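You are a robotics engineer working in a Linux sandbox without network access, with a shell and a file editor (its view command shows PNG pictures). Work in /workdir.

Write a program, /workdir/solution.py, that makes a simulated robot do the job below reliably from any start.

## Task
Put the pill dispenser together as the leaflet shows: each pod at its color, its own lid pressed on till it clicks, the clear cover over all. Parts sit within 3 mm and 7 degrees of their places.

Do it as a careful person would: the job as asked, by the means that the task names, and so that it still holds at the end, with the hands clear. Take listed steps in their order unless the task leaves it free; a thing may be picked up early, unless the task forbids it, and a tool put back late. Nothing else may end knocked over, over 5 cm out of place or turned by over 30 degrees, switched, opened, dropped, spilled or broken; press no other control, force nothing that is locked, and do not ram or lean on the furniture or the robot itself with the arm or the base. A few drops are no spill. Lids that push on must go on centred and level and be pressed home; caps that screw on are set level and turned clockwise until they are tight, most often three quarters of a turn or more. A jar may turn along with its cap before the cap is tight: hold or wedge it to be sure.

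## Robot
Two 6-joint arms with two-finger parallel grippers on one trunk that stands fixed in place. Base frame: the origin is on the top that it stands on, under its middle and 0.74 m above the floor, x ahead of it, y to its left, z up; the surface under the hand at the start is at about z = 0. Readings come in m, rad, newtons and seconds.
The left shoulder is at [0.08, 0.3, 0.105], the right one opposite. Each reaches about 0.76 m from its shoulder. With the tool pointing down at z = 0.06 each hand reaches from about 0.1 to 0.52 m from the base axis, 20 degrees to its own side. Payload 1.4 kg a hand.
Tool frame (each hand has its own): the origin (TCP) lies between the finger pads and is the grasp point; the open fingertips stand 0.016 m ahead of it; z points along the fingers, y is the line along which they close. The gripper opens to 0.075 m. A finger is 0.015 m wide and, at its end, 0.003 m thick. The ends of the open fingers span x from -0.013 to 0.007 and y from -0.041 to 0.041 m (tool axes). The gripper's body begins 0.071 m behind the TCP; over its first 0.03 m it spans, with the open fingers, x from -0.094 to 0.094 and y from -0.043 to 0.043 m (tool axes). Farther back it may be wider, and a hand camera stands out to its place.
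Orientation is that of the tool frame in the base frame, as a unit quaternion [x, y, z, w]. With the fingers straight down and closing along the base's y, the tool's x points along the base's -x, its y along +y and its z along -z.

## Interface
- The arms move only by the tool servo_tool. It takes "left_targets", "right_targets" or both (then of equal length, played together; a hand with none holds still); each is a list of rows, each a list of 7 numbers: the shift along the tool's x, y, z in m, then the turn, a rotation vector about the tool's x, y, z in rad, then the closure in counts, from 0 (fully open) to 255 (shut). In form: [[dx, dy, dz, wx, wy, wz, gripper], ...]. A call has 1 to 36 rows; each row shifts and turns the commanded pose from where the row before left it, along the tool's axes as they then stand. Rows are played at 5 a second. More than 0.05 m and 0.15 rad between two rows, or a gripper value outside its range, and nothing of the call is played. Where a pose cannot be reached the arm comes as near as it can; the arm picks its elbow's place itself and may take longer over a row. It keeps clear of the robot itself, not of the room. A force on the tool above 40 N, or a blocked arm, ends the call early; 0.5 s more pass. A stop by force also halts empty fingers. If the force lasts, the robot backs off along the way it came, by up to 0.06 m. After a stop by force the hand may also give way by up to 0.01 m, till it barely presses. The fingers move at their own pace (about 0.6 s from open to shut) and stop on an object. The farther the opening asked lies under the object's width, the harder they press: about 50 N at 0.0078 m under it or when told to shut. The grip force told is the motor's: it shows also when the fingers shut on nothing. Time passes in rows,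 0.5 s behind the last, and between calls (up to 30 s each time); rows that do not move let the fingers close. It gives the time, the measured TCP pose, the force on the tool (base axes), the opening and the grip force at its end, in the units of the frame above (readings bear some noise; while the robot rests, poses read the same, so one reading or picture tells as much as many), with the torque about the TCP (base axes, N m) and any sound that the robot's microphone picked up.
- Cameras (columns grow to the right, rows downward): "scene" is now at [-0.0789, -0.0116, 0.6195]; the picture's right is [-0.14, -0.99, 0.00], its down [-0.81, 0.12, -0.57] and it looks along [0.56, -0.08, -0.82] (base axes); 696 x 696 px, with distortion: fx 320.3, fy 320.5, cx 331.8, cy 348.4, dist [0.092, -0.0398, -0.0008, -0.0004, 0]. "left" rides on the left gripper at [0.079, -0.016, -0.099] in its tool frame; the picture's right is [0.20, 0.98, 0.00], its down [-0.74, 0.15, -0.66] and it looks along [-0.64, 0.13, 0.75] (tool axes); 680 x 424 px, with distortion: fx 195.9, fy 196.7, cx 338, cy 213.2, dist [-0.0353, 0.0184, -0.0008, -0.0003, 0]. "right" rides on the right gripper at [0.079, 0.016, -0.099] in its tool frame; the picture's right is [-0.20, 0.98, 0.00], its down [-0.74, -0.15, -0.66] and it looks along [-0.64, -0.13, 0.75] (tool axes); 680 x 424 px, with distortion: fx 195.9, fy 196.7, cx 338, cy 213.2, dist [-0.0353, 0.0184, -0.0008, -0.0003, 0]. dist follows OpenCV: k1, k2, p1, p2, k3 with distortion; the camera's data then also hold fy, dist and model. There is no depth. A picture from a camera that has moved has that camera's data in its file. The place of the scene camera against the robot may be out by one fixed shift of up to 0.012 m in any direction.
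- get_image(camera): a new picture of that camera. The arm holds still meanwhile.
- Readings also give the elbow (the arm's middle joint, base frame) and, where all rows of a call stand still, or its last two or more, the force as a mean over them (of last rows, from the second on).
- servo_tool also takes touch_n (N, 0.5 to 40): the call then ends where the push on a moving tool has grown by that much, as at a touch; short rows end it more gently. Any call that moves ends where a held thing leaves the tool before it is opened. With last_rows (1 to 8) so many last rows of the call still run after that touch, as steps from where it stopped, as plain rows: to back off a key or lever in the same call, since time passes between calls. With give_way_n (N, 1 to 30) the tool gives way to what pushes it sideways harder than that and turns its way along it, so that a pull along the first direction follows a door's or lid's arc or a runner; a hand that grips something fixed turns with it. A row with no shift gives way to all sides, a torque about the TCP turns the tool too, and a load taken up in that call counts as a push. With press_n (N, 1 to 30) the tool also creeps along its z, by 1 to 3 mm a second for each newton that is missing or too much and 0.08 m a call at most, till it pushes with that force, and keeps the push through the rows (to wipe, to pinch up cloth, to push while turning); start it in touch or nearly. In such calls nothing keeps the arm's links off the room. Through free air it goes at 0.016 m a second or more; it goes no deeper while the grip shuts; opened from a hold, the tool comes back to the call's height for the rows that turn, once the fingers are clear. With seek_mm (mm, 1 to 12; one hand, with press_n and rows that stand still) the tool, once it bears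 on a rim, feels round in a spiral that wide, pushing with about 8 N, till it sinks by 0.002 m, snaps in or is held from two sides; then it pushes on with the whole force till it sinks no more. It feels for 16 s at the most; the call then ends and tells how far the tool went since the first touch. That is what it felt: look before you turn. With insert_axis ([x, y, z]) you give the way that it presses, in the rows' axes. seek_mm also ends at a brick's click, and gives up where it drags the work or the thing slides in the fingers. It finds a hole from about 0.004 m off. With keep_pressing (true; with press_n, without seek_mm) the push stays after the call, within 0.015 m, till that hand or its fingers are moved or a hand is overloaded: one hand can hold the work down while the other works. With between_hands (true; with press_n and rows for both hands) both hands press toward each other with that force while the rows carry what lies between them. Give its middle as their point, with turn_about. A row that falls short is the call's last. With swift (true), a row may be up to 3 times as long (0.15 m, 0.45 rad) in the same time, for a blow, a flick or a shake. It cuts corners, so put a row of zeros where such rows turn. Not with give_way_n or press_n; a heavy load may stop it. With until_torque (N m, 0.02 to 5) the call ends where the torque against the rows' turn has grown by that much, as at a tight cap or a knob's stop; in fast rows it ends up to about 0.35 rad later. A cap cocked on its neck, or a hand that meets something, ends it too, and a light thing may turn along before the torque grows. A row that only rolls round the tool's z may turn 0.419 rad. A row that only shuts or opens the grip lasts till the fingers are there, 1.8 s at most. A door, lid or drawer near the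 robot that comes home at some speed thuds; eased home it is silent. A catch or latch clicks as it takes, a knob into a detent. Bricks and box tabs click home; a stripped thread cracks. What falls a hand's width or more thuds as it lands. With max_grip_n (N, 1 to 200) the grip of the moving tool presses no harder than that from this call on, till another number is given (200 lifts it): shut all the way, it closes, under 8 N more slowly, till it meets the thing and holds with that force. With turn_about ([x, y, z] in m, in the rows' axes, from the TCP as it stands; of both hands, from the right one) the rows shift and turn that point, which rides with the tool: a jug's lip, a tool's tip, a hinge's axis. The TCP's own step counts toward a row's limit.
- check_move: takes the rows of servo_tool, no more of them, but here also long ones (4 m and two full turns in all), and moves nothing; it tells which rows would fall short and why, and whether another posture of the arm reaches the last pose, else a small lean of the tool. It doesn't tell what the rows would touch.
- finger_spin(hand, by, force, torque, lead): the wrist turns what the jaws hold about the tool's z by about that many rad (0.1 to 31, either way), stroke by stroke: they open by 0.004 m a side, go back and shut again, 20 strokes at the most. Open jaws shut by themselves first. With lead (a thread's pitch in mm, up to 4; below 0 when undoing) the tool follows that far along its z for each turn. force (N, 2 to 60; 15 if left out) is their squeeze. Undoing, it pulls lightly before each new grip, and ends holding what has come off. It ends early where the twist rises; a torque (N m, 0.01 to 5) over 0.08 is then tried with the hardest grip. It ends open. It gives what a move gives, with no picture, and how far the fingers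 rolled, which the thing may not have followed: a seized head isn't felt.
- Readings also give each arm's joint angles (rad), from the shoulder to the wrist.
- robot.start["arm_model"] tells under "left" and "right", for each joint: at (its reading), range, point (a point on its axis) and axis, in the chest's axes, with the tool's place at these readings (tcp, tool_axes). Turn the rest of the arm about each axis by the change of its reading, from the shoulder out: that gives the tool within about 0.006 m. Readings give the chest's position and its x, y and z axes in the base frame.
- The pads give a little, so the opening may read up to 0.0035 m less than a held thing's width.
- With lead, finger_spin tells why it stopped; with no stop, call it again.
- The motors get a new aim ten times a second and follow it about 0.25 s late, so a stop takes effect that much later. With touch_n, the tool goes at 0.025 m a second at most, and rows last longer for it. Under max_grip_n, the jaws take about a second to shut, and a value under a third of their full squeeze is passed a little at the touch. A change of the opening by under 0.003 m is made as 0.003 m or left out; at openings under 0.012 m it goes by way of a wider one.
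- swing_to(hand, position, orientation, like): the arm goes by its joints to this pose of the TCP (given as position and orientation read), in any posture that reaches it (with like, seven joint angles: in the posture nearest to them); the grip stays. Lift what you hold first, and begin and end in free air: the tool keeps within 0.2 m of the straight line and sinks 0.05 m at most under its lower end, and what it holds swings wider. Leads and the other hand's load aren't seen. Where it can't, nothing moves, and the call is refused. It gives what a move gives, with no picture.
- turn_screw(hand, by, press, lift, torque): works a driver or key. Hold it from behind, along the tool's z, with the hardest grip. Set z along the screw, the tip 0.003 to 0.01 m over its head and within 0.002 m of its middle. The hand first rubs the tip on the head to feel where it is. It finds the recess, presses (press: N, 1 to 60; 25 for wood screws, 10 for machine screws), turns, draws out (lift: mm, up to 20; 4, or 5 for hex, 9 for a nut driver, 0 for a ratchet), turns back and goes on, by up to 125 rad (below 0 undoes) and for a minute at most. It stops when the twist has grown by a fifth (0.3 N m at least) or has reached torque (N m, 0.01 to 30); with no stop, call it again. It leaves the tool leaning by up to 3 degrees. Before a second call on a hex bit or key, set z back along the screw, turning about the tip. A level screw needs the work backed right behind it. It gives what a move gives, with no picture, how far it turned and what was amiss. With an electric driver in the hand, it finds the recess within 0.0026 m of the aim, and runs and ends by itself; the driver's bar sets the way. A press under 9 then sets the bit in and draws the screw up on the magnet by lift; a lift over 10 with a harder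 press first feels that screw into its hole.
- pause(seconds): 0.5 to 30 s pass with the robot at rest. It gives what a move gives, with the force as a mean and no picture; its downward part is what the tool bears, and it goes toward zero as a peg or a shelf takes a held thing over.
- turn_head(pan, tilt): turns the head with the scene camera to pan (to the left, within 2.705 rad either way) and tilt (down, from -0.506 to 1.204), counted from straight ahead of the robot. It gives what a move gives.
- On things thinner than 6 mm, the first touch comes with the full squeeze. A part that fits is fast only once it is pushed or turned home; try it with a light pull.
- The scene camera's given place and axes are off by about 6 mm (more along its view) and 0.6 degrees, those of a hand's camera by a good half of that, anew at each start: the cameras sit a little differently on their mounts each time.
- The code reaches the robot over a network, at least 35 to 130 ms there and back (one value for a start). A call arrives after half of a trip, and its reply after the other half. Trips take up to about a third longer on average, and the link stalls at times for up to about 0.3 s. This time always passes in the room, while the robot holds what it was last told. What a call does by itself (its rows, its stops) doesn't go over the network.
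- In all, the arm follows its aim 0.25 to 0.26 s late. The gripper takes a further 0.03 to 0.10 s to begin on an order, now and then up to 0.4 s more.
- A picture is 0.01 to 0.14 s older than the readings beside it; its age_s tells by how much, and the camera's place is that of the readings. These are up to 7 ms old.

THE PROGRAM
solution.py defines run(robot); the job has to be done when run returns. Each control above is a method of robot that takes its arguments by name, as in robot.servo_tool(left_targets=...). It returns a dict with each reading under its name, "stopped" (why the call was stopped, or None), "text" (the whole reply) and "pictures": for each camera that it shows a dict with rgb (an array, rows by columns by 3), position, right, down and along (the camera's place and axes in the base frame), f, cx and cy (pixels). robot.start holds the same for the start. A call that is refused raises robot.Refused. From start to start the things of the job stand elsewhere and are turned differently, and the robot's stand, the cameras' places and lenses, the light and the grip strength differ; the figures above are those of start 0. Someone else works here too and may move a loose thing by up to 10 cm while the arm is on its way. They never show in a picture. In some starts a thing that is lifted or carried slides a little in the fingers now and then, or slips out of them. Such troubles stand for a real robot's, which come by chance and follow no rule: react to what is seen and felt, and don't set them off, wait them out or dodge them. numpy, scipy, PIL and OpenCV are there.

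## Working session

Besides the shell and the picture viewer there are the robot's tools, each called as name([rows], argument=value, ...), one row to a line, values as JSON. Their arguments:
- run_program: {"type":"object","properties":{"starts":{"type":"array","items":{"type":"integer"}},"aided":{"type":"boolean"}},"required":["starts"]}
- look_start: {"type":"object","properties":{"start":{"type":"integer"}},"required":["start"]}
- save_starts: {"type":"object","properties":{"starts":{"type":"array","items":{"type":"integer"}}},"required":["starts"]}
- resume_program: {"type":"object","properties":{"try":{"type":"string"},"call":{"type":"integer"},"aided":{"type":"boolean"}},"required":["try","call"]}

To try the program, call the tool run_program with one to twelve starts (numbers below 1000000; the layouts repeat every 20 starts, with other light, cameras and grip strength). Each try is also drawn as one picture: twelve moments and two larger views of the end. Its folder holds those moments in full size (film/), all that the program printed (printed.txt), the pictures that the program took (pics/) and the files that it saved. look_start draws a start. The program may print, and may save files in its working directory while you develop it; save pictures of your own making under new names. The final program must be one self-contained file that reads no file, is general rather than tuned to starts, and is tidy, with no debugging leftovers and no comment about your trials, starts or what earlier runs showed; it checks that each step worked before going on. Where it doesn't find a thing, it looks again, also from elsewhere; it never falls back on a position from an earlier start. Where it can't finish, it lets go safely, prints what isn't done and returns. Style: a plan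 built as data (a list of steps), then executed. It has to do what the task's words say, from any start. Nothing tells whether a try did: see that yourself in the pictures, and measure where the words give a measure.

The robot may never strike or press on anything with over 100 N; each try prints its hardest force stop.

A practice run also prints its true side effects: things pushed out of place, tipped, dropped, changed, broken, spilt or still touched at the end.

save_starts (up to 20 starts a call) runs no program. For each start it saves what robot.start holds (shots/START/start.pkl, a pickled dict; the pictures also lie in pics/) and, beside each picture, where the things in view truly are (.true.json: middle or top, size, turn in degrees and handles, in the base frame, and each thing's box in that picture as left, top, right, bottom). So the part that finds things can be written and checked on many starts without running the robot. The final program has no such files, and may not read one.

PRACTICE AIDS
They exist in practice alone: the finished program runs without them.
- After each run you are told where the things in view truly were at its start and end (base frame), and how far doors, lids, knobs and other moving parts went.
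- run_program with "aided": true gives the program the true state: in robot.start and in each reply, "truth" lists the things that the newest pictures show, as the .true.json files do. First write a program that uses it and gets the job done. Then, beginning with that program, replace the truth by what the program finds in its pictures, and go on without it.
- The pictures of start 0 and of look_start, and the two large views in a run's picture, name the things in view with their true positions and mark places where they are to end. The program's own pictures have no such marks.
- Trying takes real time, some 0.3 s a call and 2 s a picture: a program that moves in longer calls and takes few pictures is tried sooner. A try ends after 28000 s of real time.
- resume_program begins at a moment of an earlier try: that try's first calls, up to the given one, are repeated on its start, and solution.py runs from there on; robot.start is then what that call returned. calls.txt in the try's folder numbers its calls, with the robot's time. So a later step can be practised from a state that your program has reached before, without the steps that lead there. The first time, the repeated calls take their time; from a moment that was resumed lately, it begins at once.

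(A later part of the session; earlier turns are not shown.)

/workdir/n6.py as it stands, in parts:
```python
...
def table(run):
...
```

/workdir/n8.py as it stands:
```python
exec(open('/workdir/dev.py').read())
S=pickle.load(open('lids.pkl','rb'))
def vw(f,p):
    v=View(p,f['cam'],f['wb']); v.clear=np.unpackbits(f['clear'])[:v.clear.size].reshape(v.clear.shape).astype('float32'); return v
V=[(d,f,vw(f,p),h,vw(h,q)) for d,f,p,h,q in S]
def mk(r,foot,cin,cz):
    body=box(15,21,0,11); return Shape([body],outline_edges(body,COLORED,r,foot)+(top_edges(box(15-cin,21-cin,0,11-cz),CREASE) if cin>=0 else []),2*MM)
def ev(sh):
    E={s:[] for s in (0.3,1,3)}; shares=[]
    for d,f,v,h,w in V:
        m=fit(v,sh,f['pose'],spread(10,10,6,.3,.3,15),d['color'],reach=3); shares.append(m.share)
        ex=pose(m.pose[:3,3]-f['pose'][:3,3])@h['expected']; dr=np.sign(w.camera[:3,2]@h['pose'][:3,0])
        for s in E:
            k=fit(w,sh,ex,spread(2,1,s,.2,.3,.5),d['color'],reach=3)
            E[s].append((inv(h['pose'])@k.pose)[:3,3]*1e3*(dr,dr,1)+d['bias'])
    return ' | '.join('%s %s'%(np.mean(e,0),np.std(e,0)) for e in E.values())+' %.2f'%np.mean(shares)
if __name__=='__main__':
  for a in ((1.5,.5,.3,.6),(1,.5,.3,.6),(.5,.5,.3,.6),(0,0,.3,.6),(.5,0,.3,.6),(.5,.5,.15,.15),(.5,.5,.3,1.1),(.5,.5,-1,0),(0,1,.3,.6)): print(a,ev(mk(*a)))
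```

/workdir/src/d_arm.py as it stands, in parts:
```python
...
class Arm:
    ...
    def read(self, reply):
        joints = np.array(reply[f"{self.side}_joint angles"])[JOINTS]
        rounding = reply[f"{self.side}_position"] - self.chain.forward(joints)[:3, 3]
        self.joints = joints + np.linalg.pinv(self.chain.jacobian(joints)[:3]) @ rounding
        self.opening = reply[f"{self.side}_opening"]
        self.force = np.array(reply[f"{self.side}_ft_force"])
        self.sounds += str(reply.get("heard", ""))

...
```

```bash
cd /workdir && python3 - <<'E'
__name__='x'
exec(open('n8.py').read())
for a in ((.5,1,-1,0),(.8,1,-1,0),(.8,1.5,-1,0),(1,1,-1,0)): print(a,ev(mk(*a)))
E
cat > n9.py <<'E'
import glob,sys,numpy as np
from n6 import table
D=[d for p in sys.argv[1:] for r in sorted(glob.glob('runs/'+p)) for d in table(r) if abs(d['bias']).max()<6]
for kind in ('lid','pod'):
  print(kind); ok=[]
  for d in D:
    if d['kind']!=kind: continue
    P=d['press']; first=[P[0]]
    for p in P[1:]:
        if p[0]<3: break
        first.append(p)
    e=d['m'][-1][1][:2]*d['dir']; t=e-d['bias'][:2]
    gaps=[(round(p[3]+.12*p[6]-d['bias'][2],1),round(p[6]),p[7]) for p in first]
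    if d['land']>1: print(d['run'],d['color'],d['side'],d['pitch'],'est',e,'true',t,'landed',np.array(first[0][1:3])*d['dir']-d['bias'][:2],'tilt',d['m'][-1][1][3:],' '.join('%s/%d'%g[:2] for g in gaps),d['land'])
    else: ok.append((t,gaps,np.array(first[0][1:3])*d['dir']-d['bias'][:2]))
  print('ok true',np.percentile([o[0] for o in ok],(0,5,50,95,100),axis=0).T,'landed',np.percentile([o[2] for o in ok],(0,5,50,95,100),axis=0).T)
  pre=[g[0] for o in ok for g in o[1] if not g[2] and g[1]>7]; print('bearing gap',len(pre),np.percentile(pre,(0,5,50,95,100)))
  if kind=='lid': print('snapped gap',np.percentile([o[1][-1][0] for o in ok],(0,5,50,95,100)),np.percentile([o[1][-1][1] for o in ok],(0,5,50,95,100)))
E
python3 n9.py '015*' '017*'
```

```text
(0.5, 1, -1, 0) [0.2  0.24 0.46] [0.71 0.71 0.75] | [0.46 0.22 0.09] [0.66 0.69 0.67] | [ 0.79  0.18 -0.37] [0.73 0.69 0.75] 0.93
(0.8, 1, -1, 0) [0.05 0.23 0.77] [0.71 0.71 0.75] | [0.29 0.21 0.43] [0.67 0.69 0.68] | [0.57 0.18 0.03] [0.72 0.69 0.73] 0.93
(0.8, 1.5, -1, 0) [-0.01  0.23  0.71] [0.71 0.71 0.74] | [0.2  0.21 0.41] [0.66 0.7  0.66] | [0.45 0.19 0.06] [0.68 0.69 0.67] 0.94
(1, 1, -1, 0) [-0.06  0.22  0.99] [0.71 0.7  0.75] | [0.16 0.2  0.68] [0.67 0.69 0.68] | [0.42 0.18 0.32] [0.73 0.69 0.73] 0.93
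lid
015_start10 purple right 0.0 est [ 0.2 -0.6] true [-0.8  0.1] landed [-2.1  0.6] tilt [ 0.1 -0.4 -0.3] 5.5/17 2
015_start11 teal right 0.0 est [ 0.5 -0.7] true [ 1.1 -2. ] landed [-1.2 -1.3] tilt [ 1.1  0.4 -0.1] 5.4/21 2
015_start6 purple right 0.0 est [-0.1 -0.5] true [ 0.8 -2. ] landed [ 0.3 -2. ] tilt [ 0.3  0.4 -0.2] 6.5/23 3
015_start7 green right 0.0 est [ 0.8 -0.3] true [ 3.  -1.3] landed [-0.8 -0.9] tilt [-0.  -0.2  0. ] 6.2/17 2
017_start12 green right 0.0 est [0.7 0.4] true [2.1 0.9] landed [ 0.2 -0.1] tilt [ 0.4 -0.5  0.5] 4.1/24 7
017_start13 purple right 0.0 est [-0.1 -0.9] true [ 0.2 -0.3] landed [-2.3  1. ] tilt [-0.4 -0.2 -0.4] 5.8/23 2
017_start15 purple right 0.0 est [ 0.  -0.6] true [ 1.9 -1.8] landed [ 0.5 -2.1] tilt [-0.5  0.1  0.1] 3.6/23 6
017_start16 red right 0.0 est [ 0.7 -0.4] true [ 2.5 -0.8] landed [ 2.1 -1.9] tilt [ 0.2 -0.4  0.2] 5.3/21 2
017_start16 orange right 0.08 est [0.7 0.2] true [2.  0.5] landed [ 1.1 -0.8] tilt [ 0.1 -0.1  0.2] 5.0/21 2
017_start16 purple right 0.0 est [0.9 0.1] true [ 3.2 -1. ] landed [ 1.5 -3.7] tilt [ 0.3  0.3 -0.1] 5.2/25 7
017_start16 purple right 0.0 est [-0.4 -0.2] true [-1.2  0.1] landed [-2.8  1.5] tilt [ 0.6 -0.2 -0.1] 5.7/23 2
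017_start19 purple right 0.0 est [-0.5 -0.6] true [-0.5 -0.6] landed [-1.1  1. ] tilt [ 1.5 -0.8  0.5] 6.9/19 2
017_start28 orange left 0.0 est [ 0.8 -0.2] true [3.3 0. ] landed [ 0.8 -3.7] tilt [ 0.1 -0.4 -0.8] 4.2/28 7
017_start28 teal left 0.0 est [-1.   0.7] true [-0.4  1.4] landed [-0.4  1.4] tilt [ 1.5 -2.2  0.3] 2.9/18 1.0/23 -0.8/27 -1.8/34 4
ok true [[-1.2 -0.7  1.   2.2  3.6]
 [-2.4 -1.7 -0.5  1.3  1.9]] landed [[-2.4 -1.9 -0.6  0.6  1.3]
 [-2.7 -1.3 -0.1  0.9  1.6]]
bearing gap 56 [-0.4  0.3  1.1  1.7  1.9]
snapped gap [-2.  -0.9  0.3  1.2  1.6] [ 9. 11. 16. 22. 25.]
pod
015_start10 green left 0.0 est [ 0.4 -0.7] true [ 0.8 -0.8] landed [-0.6 -1.1] tilt [-0.7 -0.  -0.4] 7.0/20 2
015_start11 red left 0.0 est [-0.6  0.5] true [-0.2  1. ] landed [-1.5  0.2] tilt [ 0.3  0.1 -0.3] 5.9/22 2
015_start11 yellow left 0.0 est [-0.2  0.2] true [0.3 0.1] landed [-0.4 -0.6] tilt [ 0.2  0.3 -0.3] 6.1/17 2
015_start11 green left 0.0 est [-0.1 -0.6] true [-0.9 -1.2] landed [-1.7 -1.7] tilt [ 0.1  0.5 -0.2] 6.1/16 3
015_start11 teal left 0.08 est [-1.  -0.3] true [-2.1 -0.6] landed [-2.6  0.2] tilt [-0.6  1.  -0.3] 7.3/12 3
015_start11 blue right 0.0 est [ 0.2 -0.5] true [ 0.  -0.3] landed [-1.9  0.2] tilt [ 0.  -0.1 -0. ] 6.7/21 2
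015_start7 red left 0.0 est [-0.5 -0.4] true [-0.2 -0.4] landed [-1.4 -1.2] tilt [-0.3 -0.3  0. ] 6.9/23 3
015_start7 yellow left 0.0 est [-0.8  0.5] true [-1.7  1.4] landed [-4.1 -0. ] tilt [0.1 0.3 0.2] 8.8/22 2
015_start7 purple left 0.0 est [ 0.1 -0.6] true [-0.8 -1.1] landed [-0.8 -0.7] tilt [-0.   0.3 -0. ] 6.4/11 4
015_start9 orange left 0.0 est [ 0.  -0.8] true [ 0.5 -1.1] landed [ 0.  -1.6] tilt [ 0.3 -0.1 -0.4] 7.9/22 2
015_start9 blue left 0.0 est [-0.2  0.8] true [-1.   1.1] landed [-4.1  1.2] tilt [ 0.8  0.2 -0.1] 7.9/9 2
017_start16 yellow left 0.24 est [-1.1  0.4] true [-1.9  0.3] landed [-3.2 -0.2] tilt [-0.1  0.6  0.4] 6.7/12 2
017_start17 green left 0.0 est [-0.2 -0.1] true [-0.4 -0.6] landed [-2.9 -2.1] tilt [-0.   0.4 -0.1] 8.2/16 3
017_start17 teal left 0.16 est [-0.3  0.6] true [-0.8  1.6] landed [-3.3  1.2] tilt [-0.   0.3 -0.4] 7.9/15 2
017_start28 green left 0.0 est [0.7 0.4] true [-1.8  0.3] landed [-1.5  2.4] tilt [-1.   0.6 -0.5] 7.7/23 5
ok true [[-2.7 -1.9  0.1  1.4  2.2]
 [-1.5 -1.   0.4  1.2  1.5]] landed [[-1.5 -1.1  0.   0.9  1.3]
 [-1.  -0.7  0.2  1.2  4.3]]
bearing gap 122 [-1.7 -0.9  0.8  1.7  3. ]
```

```bash
cd /workdir && wc -l src/*.py && cat src/a_base.py src/b_shapes.py
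```

```text
  125 src/a_base.py
  164 src/b_shapes.py
  466 src/c_vision.py
  290 src/d_arm.py
  342 src/e_bench.py
  160 src/f_plan.py
  290 src/g_job.py
   24 src/z_run.py
 1861 total
"""Assemble the pill dispenser: pods into the holder, lids onto the pods, the cover over all.

The arms' readings are too coarse for these fits, so every grasp and every fit is aimed with the
hand camera, by matching models of the parts to the edges in its picture. Poses are 4 x 4 matrices
in the base frame. A thing's own frame lies in the middle of its underside, with x along the row
of pockets (when assembled) and z up.
"""
from contextlib import suppress
from dataclasses import dataclass
from itertools import product

import cv2
import numpy as np
from numpy.linalg import inv, norm
from scipy.optimize import linear_sum_assignment
from scipy.spatial.transform import Rotation

MM = 1e-3
DEG = np.pi / 180
AXES = np.concatenate([np.eye(3), -np.eye(3)])
UP = AXES[2]
HALF_TURN = np.diag([-1.0, -1.0, 1.0, 1.0])
RANDOM = np.random.default_rng(0)


class Trouble(Exception):
    """A step did not go as planned."""


# ---------------------------------------------------------------- poses

def pose(shift=(0, 0, 0), turn=(0, 0, 0)):
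    """The pose (or stack of poses) with this shift and rotation vector."""
    shift, turn = np.broadcast_arrays(np.array(shift, float), np.array(turn, float))
    result = np.tile(np.eye(4), shift.shape[:-1] + (1, 1))
    result[..., :3, :3] = Rotation.from_rotvec(turn.copy()).as_matrix()
    result[..., :3, 3] = shift
    return result


def twist(vector):
    """The pose (or stack of poses) for six numbers: shift, then rotation vector."""
    return pose(vector[..., :3], vector[..., 3:6])


def untwist(matrix):
    return np.r_[matrix[:3, 3], Rotation.from_matrix(matrix[:3, :3]).as_rotvec()]


def carry(matrix, points):
    """Points carried by a pose, or by each of a stack of poses."""
    shift = matrix[:3, 3] if matrix.ndim == 2 else matrix[:, None, :3, 3]
    return np.asarray(points) @ np.swapaxes(matrix[..., :3, :3], -1, -2) + shift


def yaw_of(matrix):
    return np.arctan2(matrix[1, 0], matrix[0, 0])


def upright(place, yaw):
    return pose(place, (0, 0, yaw))


def level(matrix):
    return upright(matrix[:3, 3], yaw_of(matrix))


def facing_like(matrix, other):
    """This pose, or the same turned end for end, whichever faces more like the other."""
    return matrix if np.trace((inv(other) @ matrix)[:2, :2]) > 0 else matrix @ HALF_TURN


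def raised(matrix, height):
    return pose((0, 0, height)) @ matrix


def up_axis(matrix):
    """That one of a thing's own axes which points most nearly up."""
    return AXES[(AXES @ matrix[2, :3]).argmax()]


def tilt_of(matrix, axis=UP):
    return np.arccos(np.clip(matrix[2, :3] @ axis, -1, 1))


def aligning(first, second):
    """The least turn that takes one unit vector to another."""
    axis = np.cross(first, second)
    return pose(turn=unit(axis) * np.arctan2(norm(axis), first @ second))


def apart(first, second):
    return norm(first[:3, 3] - second[:3, 3])


def wrap(angle, period=2 * np.pi):
    return (angle + period / 2) % period - period / 2


def unit(vectors):
    return vectors / (norm(vectors, axis=-1, keepdims=True) + 1e-12)


def spread(*values):
    """Six uncertainties of a pose, from three in mm and three in degrees."""
    return np.array(values, float) * [MM, MM, MM, DEG, DEG, DEG]


def scatter(poses, sigma):
    """Each of the poses, disturbed at random in its own frame."""
    return poses @ twist(RANDOM.normal(size=(len(poses), 6)) * sigma)


def best_of(rated):
    return max(rated, key=lambda pair: pair[0], default=(0.0, None))


def search(score, poses, sigma, rounds=7):
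    """The best pose and its score, found by sampling ever closer round the best ones so far."""
    for step in range(rounds):
        scores = np.concatenate([score(poses[i:i + 2000]) for i in range(0, len(poses), 2000)])
        best = poses[np.argsort(-scores)[:12]]
        poses = np.concatenate([best, scatter(np.repeat(best, 60, 0), sigma * 0.65 ** step)])
    return best[0], scores.max()


# ---------------------------------------------------------------- the things' shapes

HUES = {"red": 0, "orange": 23, "yellow": 48, "green": 105, "teal": 178, "blue": 226,
        "purple": 285}
COLORS = list(HUES)
DAYS = dict(zip(COLORS, ("MON", "TUE", "WED", "THU", "FRI", "SAT", "SUN")))

# What an edge looks like from inside to outside: the outline of a colored, a light or a dark
# thing, a lit top turning into a shaded side, or the border of a label.
COLORED, LIGHT, DARK, CREASE, LABEL = range(5)

POCKET_PITCH, POCKET_Y = 35 * MM, 5.5 * MM


def box(half_x, half_y, bottom, top, x=0.0, y=0.0):
    """The lowest and highest corner of a box given in mm."""
    return np.array([[x - half_x, y - half_y, bottom], [x + half_x, y + half_y, top]]) * MM


def corners(block):
    return np.array(list(product(*block.T)))


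def outline_edges(block, kind, radius, foot_radius):
    """A box's rounded edges, each as (start, end, normals of its two faces, radius, kind)."""
    edges, axes = [], np.eye(3)
    for (along, first, second), i, j in product([(0, 2, 1), (1, 2, 0), (2, 1, 0)], (0, 1), (0, 1)):
        rounding = (foot_radius if (first, i) == (2, 0) else radius) * MM
        normals = axes[first] * (2 * i - 1), axes[second] * (2 * j - 1)
        ends = block.copy()
        ends[:, first], ends[:, second] = block[i, first], block[j, second]
        edges.append((*(ends - rounding * sum(normals)), *normals, rounding, kind))
    return edges


def top_edges(block, kind, hollow=False):
    """The four edges round the top of a box, or round the mouth of a hollow."""
    return [(start, end, top, -side if hollow else side, 0.0, kind)
            for start, end, top, side, _, _ in outline_edges(block, kind, 0, 0) if top[2] > 0]


class Shape:
    """A thing's solid boxes and points sampled along its edges."""

    def __init__(self, boxes, edges, step):
        self.boxes = np.array(boxes)
        self.corners = np.concatenate([corners(block) for block in boxes])
        self.bounds = np.array([self.corners.min(0), self.corners.max(0)])
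        self.middle = self.bounds.mean(0)
        samples = []
        for start, end, *rest in edges:
            length = norm(end - start)
            margin = min(2.5 * MM / length, 0.4)
            for share in np.linspace(margin, 1 - margin, max(2, int(length / step) - 1)):
                samples.append((start + share * (end - start), unit(end - start), *rest))
        self.point, self.along, self.face, self.side, self.radius, self.kind = map(
            np.array, zip(*samples))

    def edges_from(self, eye):
        """The edge points that show from `eye`, their directions, outward vectors and kinds."""
        sight = unit(eye - self.point)
        face, side = (self.face * sight).sum(1), (self.side * sight).sum(1)
        across = unit(np.cross(self.along, sight))
        across *= np.sign((across * (self.face + self.side)).sum(1))[:, None]
        point = self.point + across * self.radius[:, None]
        outline = self.kind < CREASE
        beside = point + across * 0.7 * MM
        free = ~self.hides(eye, beside + (beside - eye))
        inner = (face > 0.15) & ((side > 0.15) | (side < -0.02) | (self.kind == LABEL))
        inner &= ~self.hides(eye, point + sight * 2 * MM) & ~free
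        keep = np.where(outline, (face * side < 0) & free, inner)
        outward = np.where(outline[:, None], across, self.side)
        return point[keep], self.along[keep], outward[keep], self.kind[keep]

    def hides(self, eye, points, margin=0.0):
        """Whether the shape lies between `eye` and each point (all in its own frame)."""
        rays = (points - eye + 1e-12)[:, None]
        first = (self.boxes[:, 0] - margin - eye) / rays
        second = (self.boxes[:, 1] + margin - eye) / rays
        enter, leave = np.minimum(first, second).max(2), np.maximum(first, second).min(2)
        return ((enter < leave) & (enter < 1) & (leave > 0)).any(1)

    def distance(self, points):
        """How far each point (in the shape's own frame) lies outside it."""
        points = points[..., None, :]
        beyond = np.maximum(self.boxes[:, 0] - points, points - self.boxes[:, 1])
        return norm(np.maximum(beyond, 0), axis=-1).min(-1)

    def heights(self, place):
        return carry(place, self.corners)[..., 2]

    def settled(self, place, up):
        """This pose, turned about the shape's middle till its own axis `up` points straight up."""
        return place @ pose(self.middle) @ aligning(up, place[2, :3]) @ pose(-self.middle)


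def pod_shape():
    body, neck, mouth = box(15, 21, 0, 22), box(12.8, 18.8, 22, 28), box(10.3, 16.3, 22, 28)
    return Shape([body, neck],
                 outline_edges(body, COLORED, 1.0, 0.5) + outline_edges(neck, COLORED, 0.6, 0)
                 + top_edges(mouth, CREASE, hollow=True) + top_edges(neck, CREASE), 2.5 * MM)


def lid_shape(bottom):
    body = box(15, 21, bottom, 11)
    return Shape([body], outline_edges(body, COLORED, 1.5, 0.5)
                 + top_edges(box(14.7, 20.7, 0, 10.4), CREASE), 2 * MM)


def holder_shape():
    plate, frame = box(132, 38.5, 0, 12), box(124.3, 24.6, 12, 20, y=5.5)
    edges = outline_edges(plate, LIGHT, 2.2, 2.2) + top_edges(frame, CREASE)
    for x in np.arange(-3, 4) * 35:
        edges += top_edges(box(15.7, 21.7, 12, 20, x, 5.5), CREASE, hollow=True)
        edges += top_edges(box(15.1, 5.5, 12, 12.3, x, -30.6), LABEL)
    return Shape([plate, frame], edges, 4 * MM)


def plain_shape(block):
    return Shape([block], outline_edges(block, LIGHT, 0, 0), 20 * MM)


POD, LID, CLOSED_POD, HOLDER = pod_shape(), lid_shape(0), lid_shape(-14), holder_shape()
COVER = plain_shape(box(127, 28, 0, 40))
TAG = plain_shape(box(17, 8, -1, 1, y=-36.1))  # a label, in the frame of the pod that it names
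LEAFLET = plain_shape(box(240, 60, 0, 300, y=325))  # where it may stand, in the holder's frame

# Points on the gripper's body, on the camera and on the wrist, in the tool frame.
HAND_POINTS = np.array([*product((-94, -67, -40, -13, 15), (-55, -28, 0, 28, 55), (-71, -100)),
                        *product((66, 92), (-30, 0, 30), (-90,)),
                        *product((-35, 35), (-35, 35), (-150, -210))]) * MM


def finger_points(opening):
    """Points on the fingers, from their tips back, in the tool frame."""
    slices = ((17, -9, 3), (11, -13, 4), (5, -18, 5), (-10, -31, 8), (-30, -48, 16))
    return np.array([(x, side * (opening / MM / 2 + y), z) for z, back, thickness in slices
                     for x in np.linspace(back, 7, 4) for y in (0, thickness)
                     for side in (-1, 1)]) * MM


class Fingers:
    """The two fingers' outlines as the hand's own camera sees them, in the tool frame."""

    OUTLINES = np.array([
        [(-54.0, -2.6, -37.5), (-9.3, 0.1, 13.5), (4.4, -0.6, 18.6), (6.0, -3.0, 16.6),
         (5.9, -7.8, -10.4), (5.9, -25.0, -51.8)],
        [(-48.3, 1.8, -32.7), (-7.1, -0.4, 15.3), (4.7, 0.1, 17.6), (8.0, 1.2, 14.1),
         (8.1, 5.9, -12.6), (8.8, 19.5, -47.1)]]) * MM

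    def __init__(self, sign, opening):
        shifts = np.array([[(0, -opening / 2, 0)], [(0, opening / 2, 0)]])
        self.outlines = (self.OUTLINES + shifts) * (1, sign, 1)

    def edges_from(self, _eye):
        samples = []
        for line in self.outlines:
            for start, end, count in zip(line, line[1:], (14, 4, 2, 8, 12)):
                for share in np.linspace(0.15, 0.85, count):
                    point = start + share * (end - start)
                    samples.append((point, unit(end - start), unit(point - line.mean(0)), DARK))
        return tuple(map(np.array, zip(*samples)))
```

```bash
cd /workdir && cat src/g_job.py
```

```text
# ---------------------------------------------------------------- the job

CLEAR_HEIGHT = {POD: 35 * MM, LID: 19 * MM, COVER: 46 * MM}  # over its seat, of its neighbours
AIM_HEIGHT = 12.5 * MM  # over its seat, just clear of the rim that it has to go in or over
RIM_GAP = {POD: 4.4 * MM, LID: 5.7 * MM, COVER: 5.5 * MM}  # a part that bears higher is on the rim
FULL_PUSH = {POD: 9, LID: 32, COVER: 9}  # N
GIVE = 0.12 * MM  # how far an arm bends per newton, unseen by its readings


def between_jaws(held, middle):
    """A part's pose in the tool frame once the jaws have centred it and turned it square."""
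    axis = held[:3, :3] @ AXES[(AXES @ held[1, :3]).argmax()]
    squared = aligning(axis, AXES[1]) @ held
    return pose(carry(held, middle) * (1, 0, 1) - carry(squared, middle)) @ squared


@dataclass
class Hold:
    """A part in the fingers."""
    arm: Arm
    part: Part
    grasp: Grasp
    held: np.ndarray  # the part's pose in the tool frame
    view: View = None  # the hand camera's picture from just after the fingers closed

    def pose(self):
        return self.arm.tool() @ self.held

    def tool_for(self, place, height=0.0):
        return raised(place, height) @ inv(self.held)

    def measure(self):
        """See just how the part sits in the fingers. False if it does not show there."""
        self.view = self.arm.look()
        match = fit(self.view, self.part.shape, self.pose(), spread(2, 1, 0.3, 0.2, 0.3, 0.5),
                    self.part.color)
        note("held", match.share, inv(self.pose()) @ match.pose, truth_of(self.part))
        self.held = inv(self.arm.tool()) @ match.pose
        return match.share > 0.35

    def clicked(self):
        heard = "snap" in self.arm.sounds or "click" in self.arm.sounds
        self.part.clicked = heard and self.part.shape is LID
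        return self.part.clicked

    def firm(self):
        """Whether the fingers stand as far apart as they should with this part between them."""
        return -(7 if self.part.askew else 4) * MM < self.arm.opening - self.grasp.width < 2 * MM


class Job:
    """The steps of the plan. Each of them checks its outcome and raises Trouble if it is amiss."""

    def __init__(self, robot):
        self.bench = Bench(robot)
        self.planner = Planner(self.bench)
        self.hold = None

    def survey(self):
        if self.bench.scene is None:
            self.bench.survey()

    def fit_part(self, name):
        """Bring a part to its seat, trying again in other ways if something goes wrong."""
        bench = self.bench
        part = next(part for part in bench.parts if part.name == name)
        moves = failures = 0
        while not part.seated:
            if bench.scene is None or not all(other.seated for other in bench.beneath(part)):
                raise Trouble("a step that it builds on is not done")
            if failures > 5 or moves > 14:
                raise Trouble("it could not be seated")
            try:
                moves += 1
                self.free_hands()
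                if failures and part.laid_flat and part.shape is LID:
                    bench.check_seated(bench.twin(part))
                self.move_part(part, whim=0.3 * (failures + moves // 5))
            except Trouble as trouble:
                note("TROUBLE", name, trouble)
                print(f"{name}: {trouble}")
                failures += 1

    def move_part(self, part, whim):
        """Take a part to its seat, or to a better place from which to go on."""
        bench = self.bench
        if part.pose is None and part is bench.cover:
            part.askew = False
            if not any(bench.find_cover(bench.look_from_head(b)) for b in PARKING_BEARINGS):
                return self.feel_cover()
        elif part.pose is None:
            return bench.hunt(part)
        grasp, goal, direct = self.choose(part, whim)
        if not self.approach(part, grasp) or direct and not self.planner.may_go_to(part, goal):
            return None
        self.pick(part, grasp, direct)
        if not direct:
            return self.set_down(goal)
        self.insert(goal)
        return self.feel_cover() if part is bench.cover else bench.check_seated(part, grasp.arm)

    def choose(self, part, whim):
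        """The best grasp that the robot's own body allows, its goal and whether that is the seat."""
        bench, planner = self.bench, self.planner
        for leeway, (grasp, seat) in product((6 * MM, 0), planner.moves(part, whim)):
            bench.make_way(grasp.arm)
            if not bench.allows(grasp, part.resting(), leeway):
                continue
            goal = seat if seat is not None else planner.stopover(
                part, part.resting(grasp.up), (grasp, planner.onward_grasp(part, grasp)), whim)
            if goal is not None and bench.allows(grasp, goal, leeway):
                note('plan', part.name, grasp.arm.side, grasp.pitch, grasp.width, grasp.opening, grasp.cost, 'direct' if goal is seat else goal)
                return grasp, goal, goal is seat
        part.lose(part.pose)
        raise Trouble("it lies out of reach")

    def approach(self, part, grasp):
        """Bring the open hand just over the part. False if the part lies otherwise than planned."""
        arm, planned = grasp.arm, part.resting()

        def above(margin):
            top = np.ptp(part.shape.heights(part.pose)) / 2 + 3 * MM
            return arm.over(part.resting() @ grasp.tool, top + margin)

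        arm.trim = np.eye(4)
        arm.set_opening(grasp.opening)
        self.bench.travel(arm, above(0.03))
        for look in range(5):
            last = part.pose
            self.bench.sight_part(arm, part)
            change = untwist(inv(planned) @ part.resting())
            if norm(change[:3]) > 0.015 or norm(change[3:]) > 0.25:
                return False
            if look and apart(part.pose, last) < 4 * MM:
                break
            arm.move(above(0.009), speed=0.008)
        return True

    def pick(self, part, grasp, exactly):
        """Close the fingers on the part and lift it; note `exactly` how it sits in them if asked."""
        arm, target = grasp.arm, part.resting() @ grasp.tool
        # A part that lies in or on the holder is taken high enough to leave that behind.
        tips = carry(inv(self.bench.holder) @ target, finger_points(grasp.width))
        target = raised(target, next((rise for rise in np.arange(12) * MM
                                      if HOLDER.distance(tips + rise * UP).min() > 3 * MM), 0))
        arm.move(pose(0.6 * arm.lag()) @ target, speed=0.008)
        note("at grasp", inv(target) @ arm.tool(), arm.force)
        if arm.tool()[2, 3] - target[2, 3] > 4 * MM and arm.force[2] > 7:
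            part.lose(part.pose)
            raise Trouble("a finger came down on something")
        arm.grip(0)
        held = between_jaws(inv(arm.tool()) @ part.resting(), part.shape.middle)
        self.hold = hold = Hold(arm, part, grasp, held)
        note("gripped", arm.opening * 1e3, grasp.tool @ hold.held)
        part.pose = None
        if not hold.firm() or exactly and part.shape is not COVER and not hold.measure():
            self.let_go()
            raise Trouble("the fingers did not close on it squarely")
        arm.move(arm.over(arm.tool(), 0.02), speed=0.008, rest=0)

    def take_aim(self):
        """Check the held part and sight the holder; return the way from the part to its seat."""
        hold, bench = self.hold, self.bench
        shape, view, hiding = hold.part.shape, hold.arm.look(), []
        if not hold.firm():
            raise Trouble("it has slipped from the fingers")
        if shape is not COVER:
            taken = hold.view.camera @ inv(hold.arm.mount) @ hold.held
            shift, likeness = drift(hold.view, view, shape, taken)
            if abs(shift[1]) > 0.7 or likeness < 0.6: note("DRIFT", shift, likeness)
            if abs(shift[1]) > 1.5 or likeness < 0.3:
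                raise Trouble("it has shifted in the fingers")
            hiding = [(shape, hold.pose())]
        if not bench.sight_holder(hold.arm, view, hiding):
            bench.calibration.holder_moved(bench.find_holder()[1])
            raise Trouble("the holder did not show where it was")
        note("miss", inv(bench.seat(hold.part)) @ hold.pose() @ (np.eye(4) if (inv(bench.holder) @ hold.pose())[0, 0] > 0 else HALF_TURN), truth_of(hold.part))
        return (bench.seat(hold.part) - hold.pose())[:3, 3]

    def insert(self, goal):
        """Put the held part on its seat, facing as at `goal`, press it home and let go."""
        hold, bench = self.hold, self.bench
        arm, part = hold.arm, hold.part
        bench.travel(arm, hold.tool_for(goal, CLEAR_HEIGHT[part.shape]))
        self.take_aim()
        hover = arm.solve_leaning(pose(0.6 * arm.lag())
                                  @ hold.tool_for(facing_like(bench.seat(part), goal), AIM_HEIGHT))
        looks = landings = 0
        while looks < 8 and landings < 7:
            # Coming in the same way each time leaves the joints' play and friction the same.
            run_up = (9 * MM * UP - 4 * MM * arm.sideways(), 6 * MM * UP)
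            arm.play([*(arm.shifted(hover, way) for way in run_up), hover], speed=0.004)
            miss = self.take_aim() + AIM_HEIGHT * UP
            miss[:2] += RANDOM.normal(size=2) * 0.3 * MM * np.clip(landings - 1, 0, 4)
            looks += 1
            if norm(miss[:2]) < (0.6 + 0.3 * looks) * MM:
                radial = miss - arm.sideways() * (arm.sideways() @ miss)
                if self.press(arm.shifted(hover, 0.5 * radial)):
                    return self.let_go()
                miss[:2] = self.take_aim()[:2]
                arm.play([hover], speed=0.005, rest=0)
                looks, landings = 0, landings + 1
            hover = arm.shifted(hover, miss * (0.75, 0.75, 0.5) * min(1, 2.5 / (looks + 0.5)))
        raise Trouble("it does not go onto its seat")

    def press(self, hover):
        """Lower the held part and press it home. False if it lands on the rim instead."""
        hold = self.hold
        arm, shape, seat = hold.arm, hold.part.shape, self.bench.seat(hold.part)
        arm.sounds, depth = "", 2 * MM
        while depth < 36 * MM:
            try:
                arm.play([arm.shifted(hover, -(AIM_HEIGHT + depth) * UP)], speed=0.004)
            except Trouble:
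                return hold.clicked()
            push = arm.force[2]
            gap = hold.pose()[2, 3] + GIVE * push - seat[2, 3]
            note("press", depth * 1e3, (inv(seat) @ hold.pose())[:3, 3] * 1e3, arm.force, arm.sounds)
            if hold.clicked():
                return True
            if gap < -6 * MM or push > 7 and gap > RIM_GAP[shape]:
                return False
            if push > FULL_PUSH[shape]:
                return shape is not LID
            depth += 6 * MM if push < 18 else 3 * MM
        return False

    def feel_cover(self):
        """Touch the cover's top near two opposite corners, to feel whether it is right down."""
        bench, cover, gaps = self.bench, self.bench.cover, []
        for corner in ((-0.09, 0.014, 0.04), (0.09, -0.014, 0.04)):
            arm = bench.hover_over(carry(bench.seat(cover), corner))
            bench.look_by_holder(arm)
            top, tip = carry(bench.seat(cover), corner), carry(arm.tool(), (0, 0, FINGERTIP))
            arm.grip(0.012)
            on_top = pose(top - tip) @ arm.tool()
            for height in np.arange(24, -17, -5) * MM:
                arm.move(raised(on_top, height), speed=0.005)
                if arm.force[2] > 8:
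                    break
            gaps.append(carry(arm.tool(), (0, 0, FINGERTIP))[2] + GIVE * arm.force[2] - top[2])
        note("seated? cover 1", pose(np.r_[gaps, 0]), truth_of(cover))
        cover.seated = max(np.abs(gaps)) < 4 * MM
        if not cover.seated:
            if min(gaps) > -4 * MM:
                cover.pose, cover.askew = raised(bench.seat(cover), np.mean(gaps)), True
            raise Trouble("it is not right down on the holder")

    def let_go(self):
        """Ease off, open the fingers a little and draw them straight up."""
        hold, arm, here = self.hold, self.hold.arm, self.hold.arm.tool()
        arm.play([arm.joints])
        hold.part.lose(hold.pose())
        arm.grip(max(hold.grasp.width, arm.opening) + 0.014)
        self.hold = None
        arm.move(arm.over(here, 0.015), arm.over(here, 0.04), speed=0.01)

    def set_down(self, place):
        """Set the held part down on a free spot."""
        hold, arm, part = self.hold, self.hold.arm, self.hold.part
        self.bench.travel(arm, hold.tool_for(place, 0.02))
        for height in np.arange(12 if part.askew else 4, -21, -4) * MM:
            arm.move(hold.tool_for(place, height), speed=0.004)
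            if arm.force[2] > 6:
                break
        note("set down", height * 1e3, arm.force[2])
        oriented = part.oriented
        self.let_go()
        part.pose, part.oriented, part.laid_flat = place, oriented, True
        part.askew = bool(up_axis(place)[2] < 1)

    def free_hands(self):
        """Put down whatever is still held, so that the work can begin afresh."""
        hold = self.hold
        if hold is None:
            return
        with suppress(Trouble):
            hold.arm.grip(0)
            start = hold.part.shape.settled(hold.pose(), hold.grasp.up)
            place = self.planner.stopover(hold.part, start, [hold.grasp])
            if hold.arm.opening > 6 * MM and place is not None:
                self.set_down(place)
        if self.hold:
            self.let_go()

    def stand_clear(self):
        self.free_hands()
        self.bench.make_way()
```

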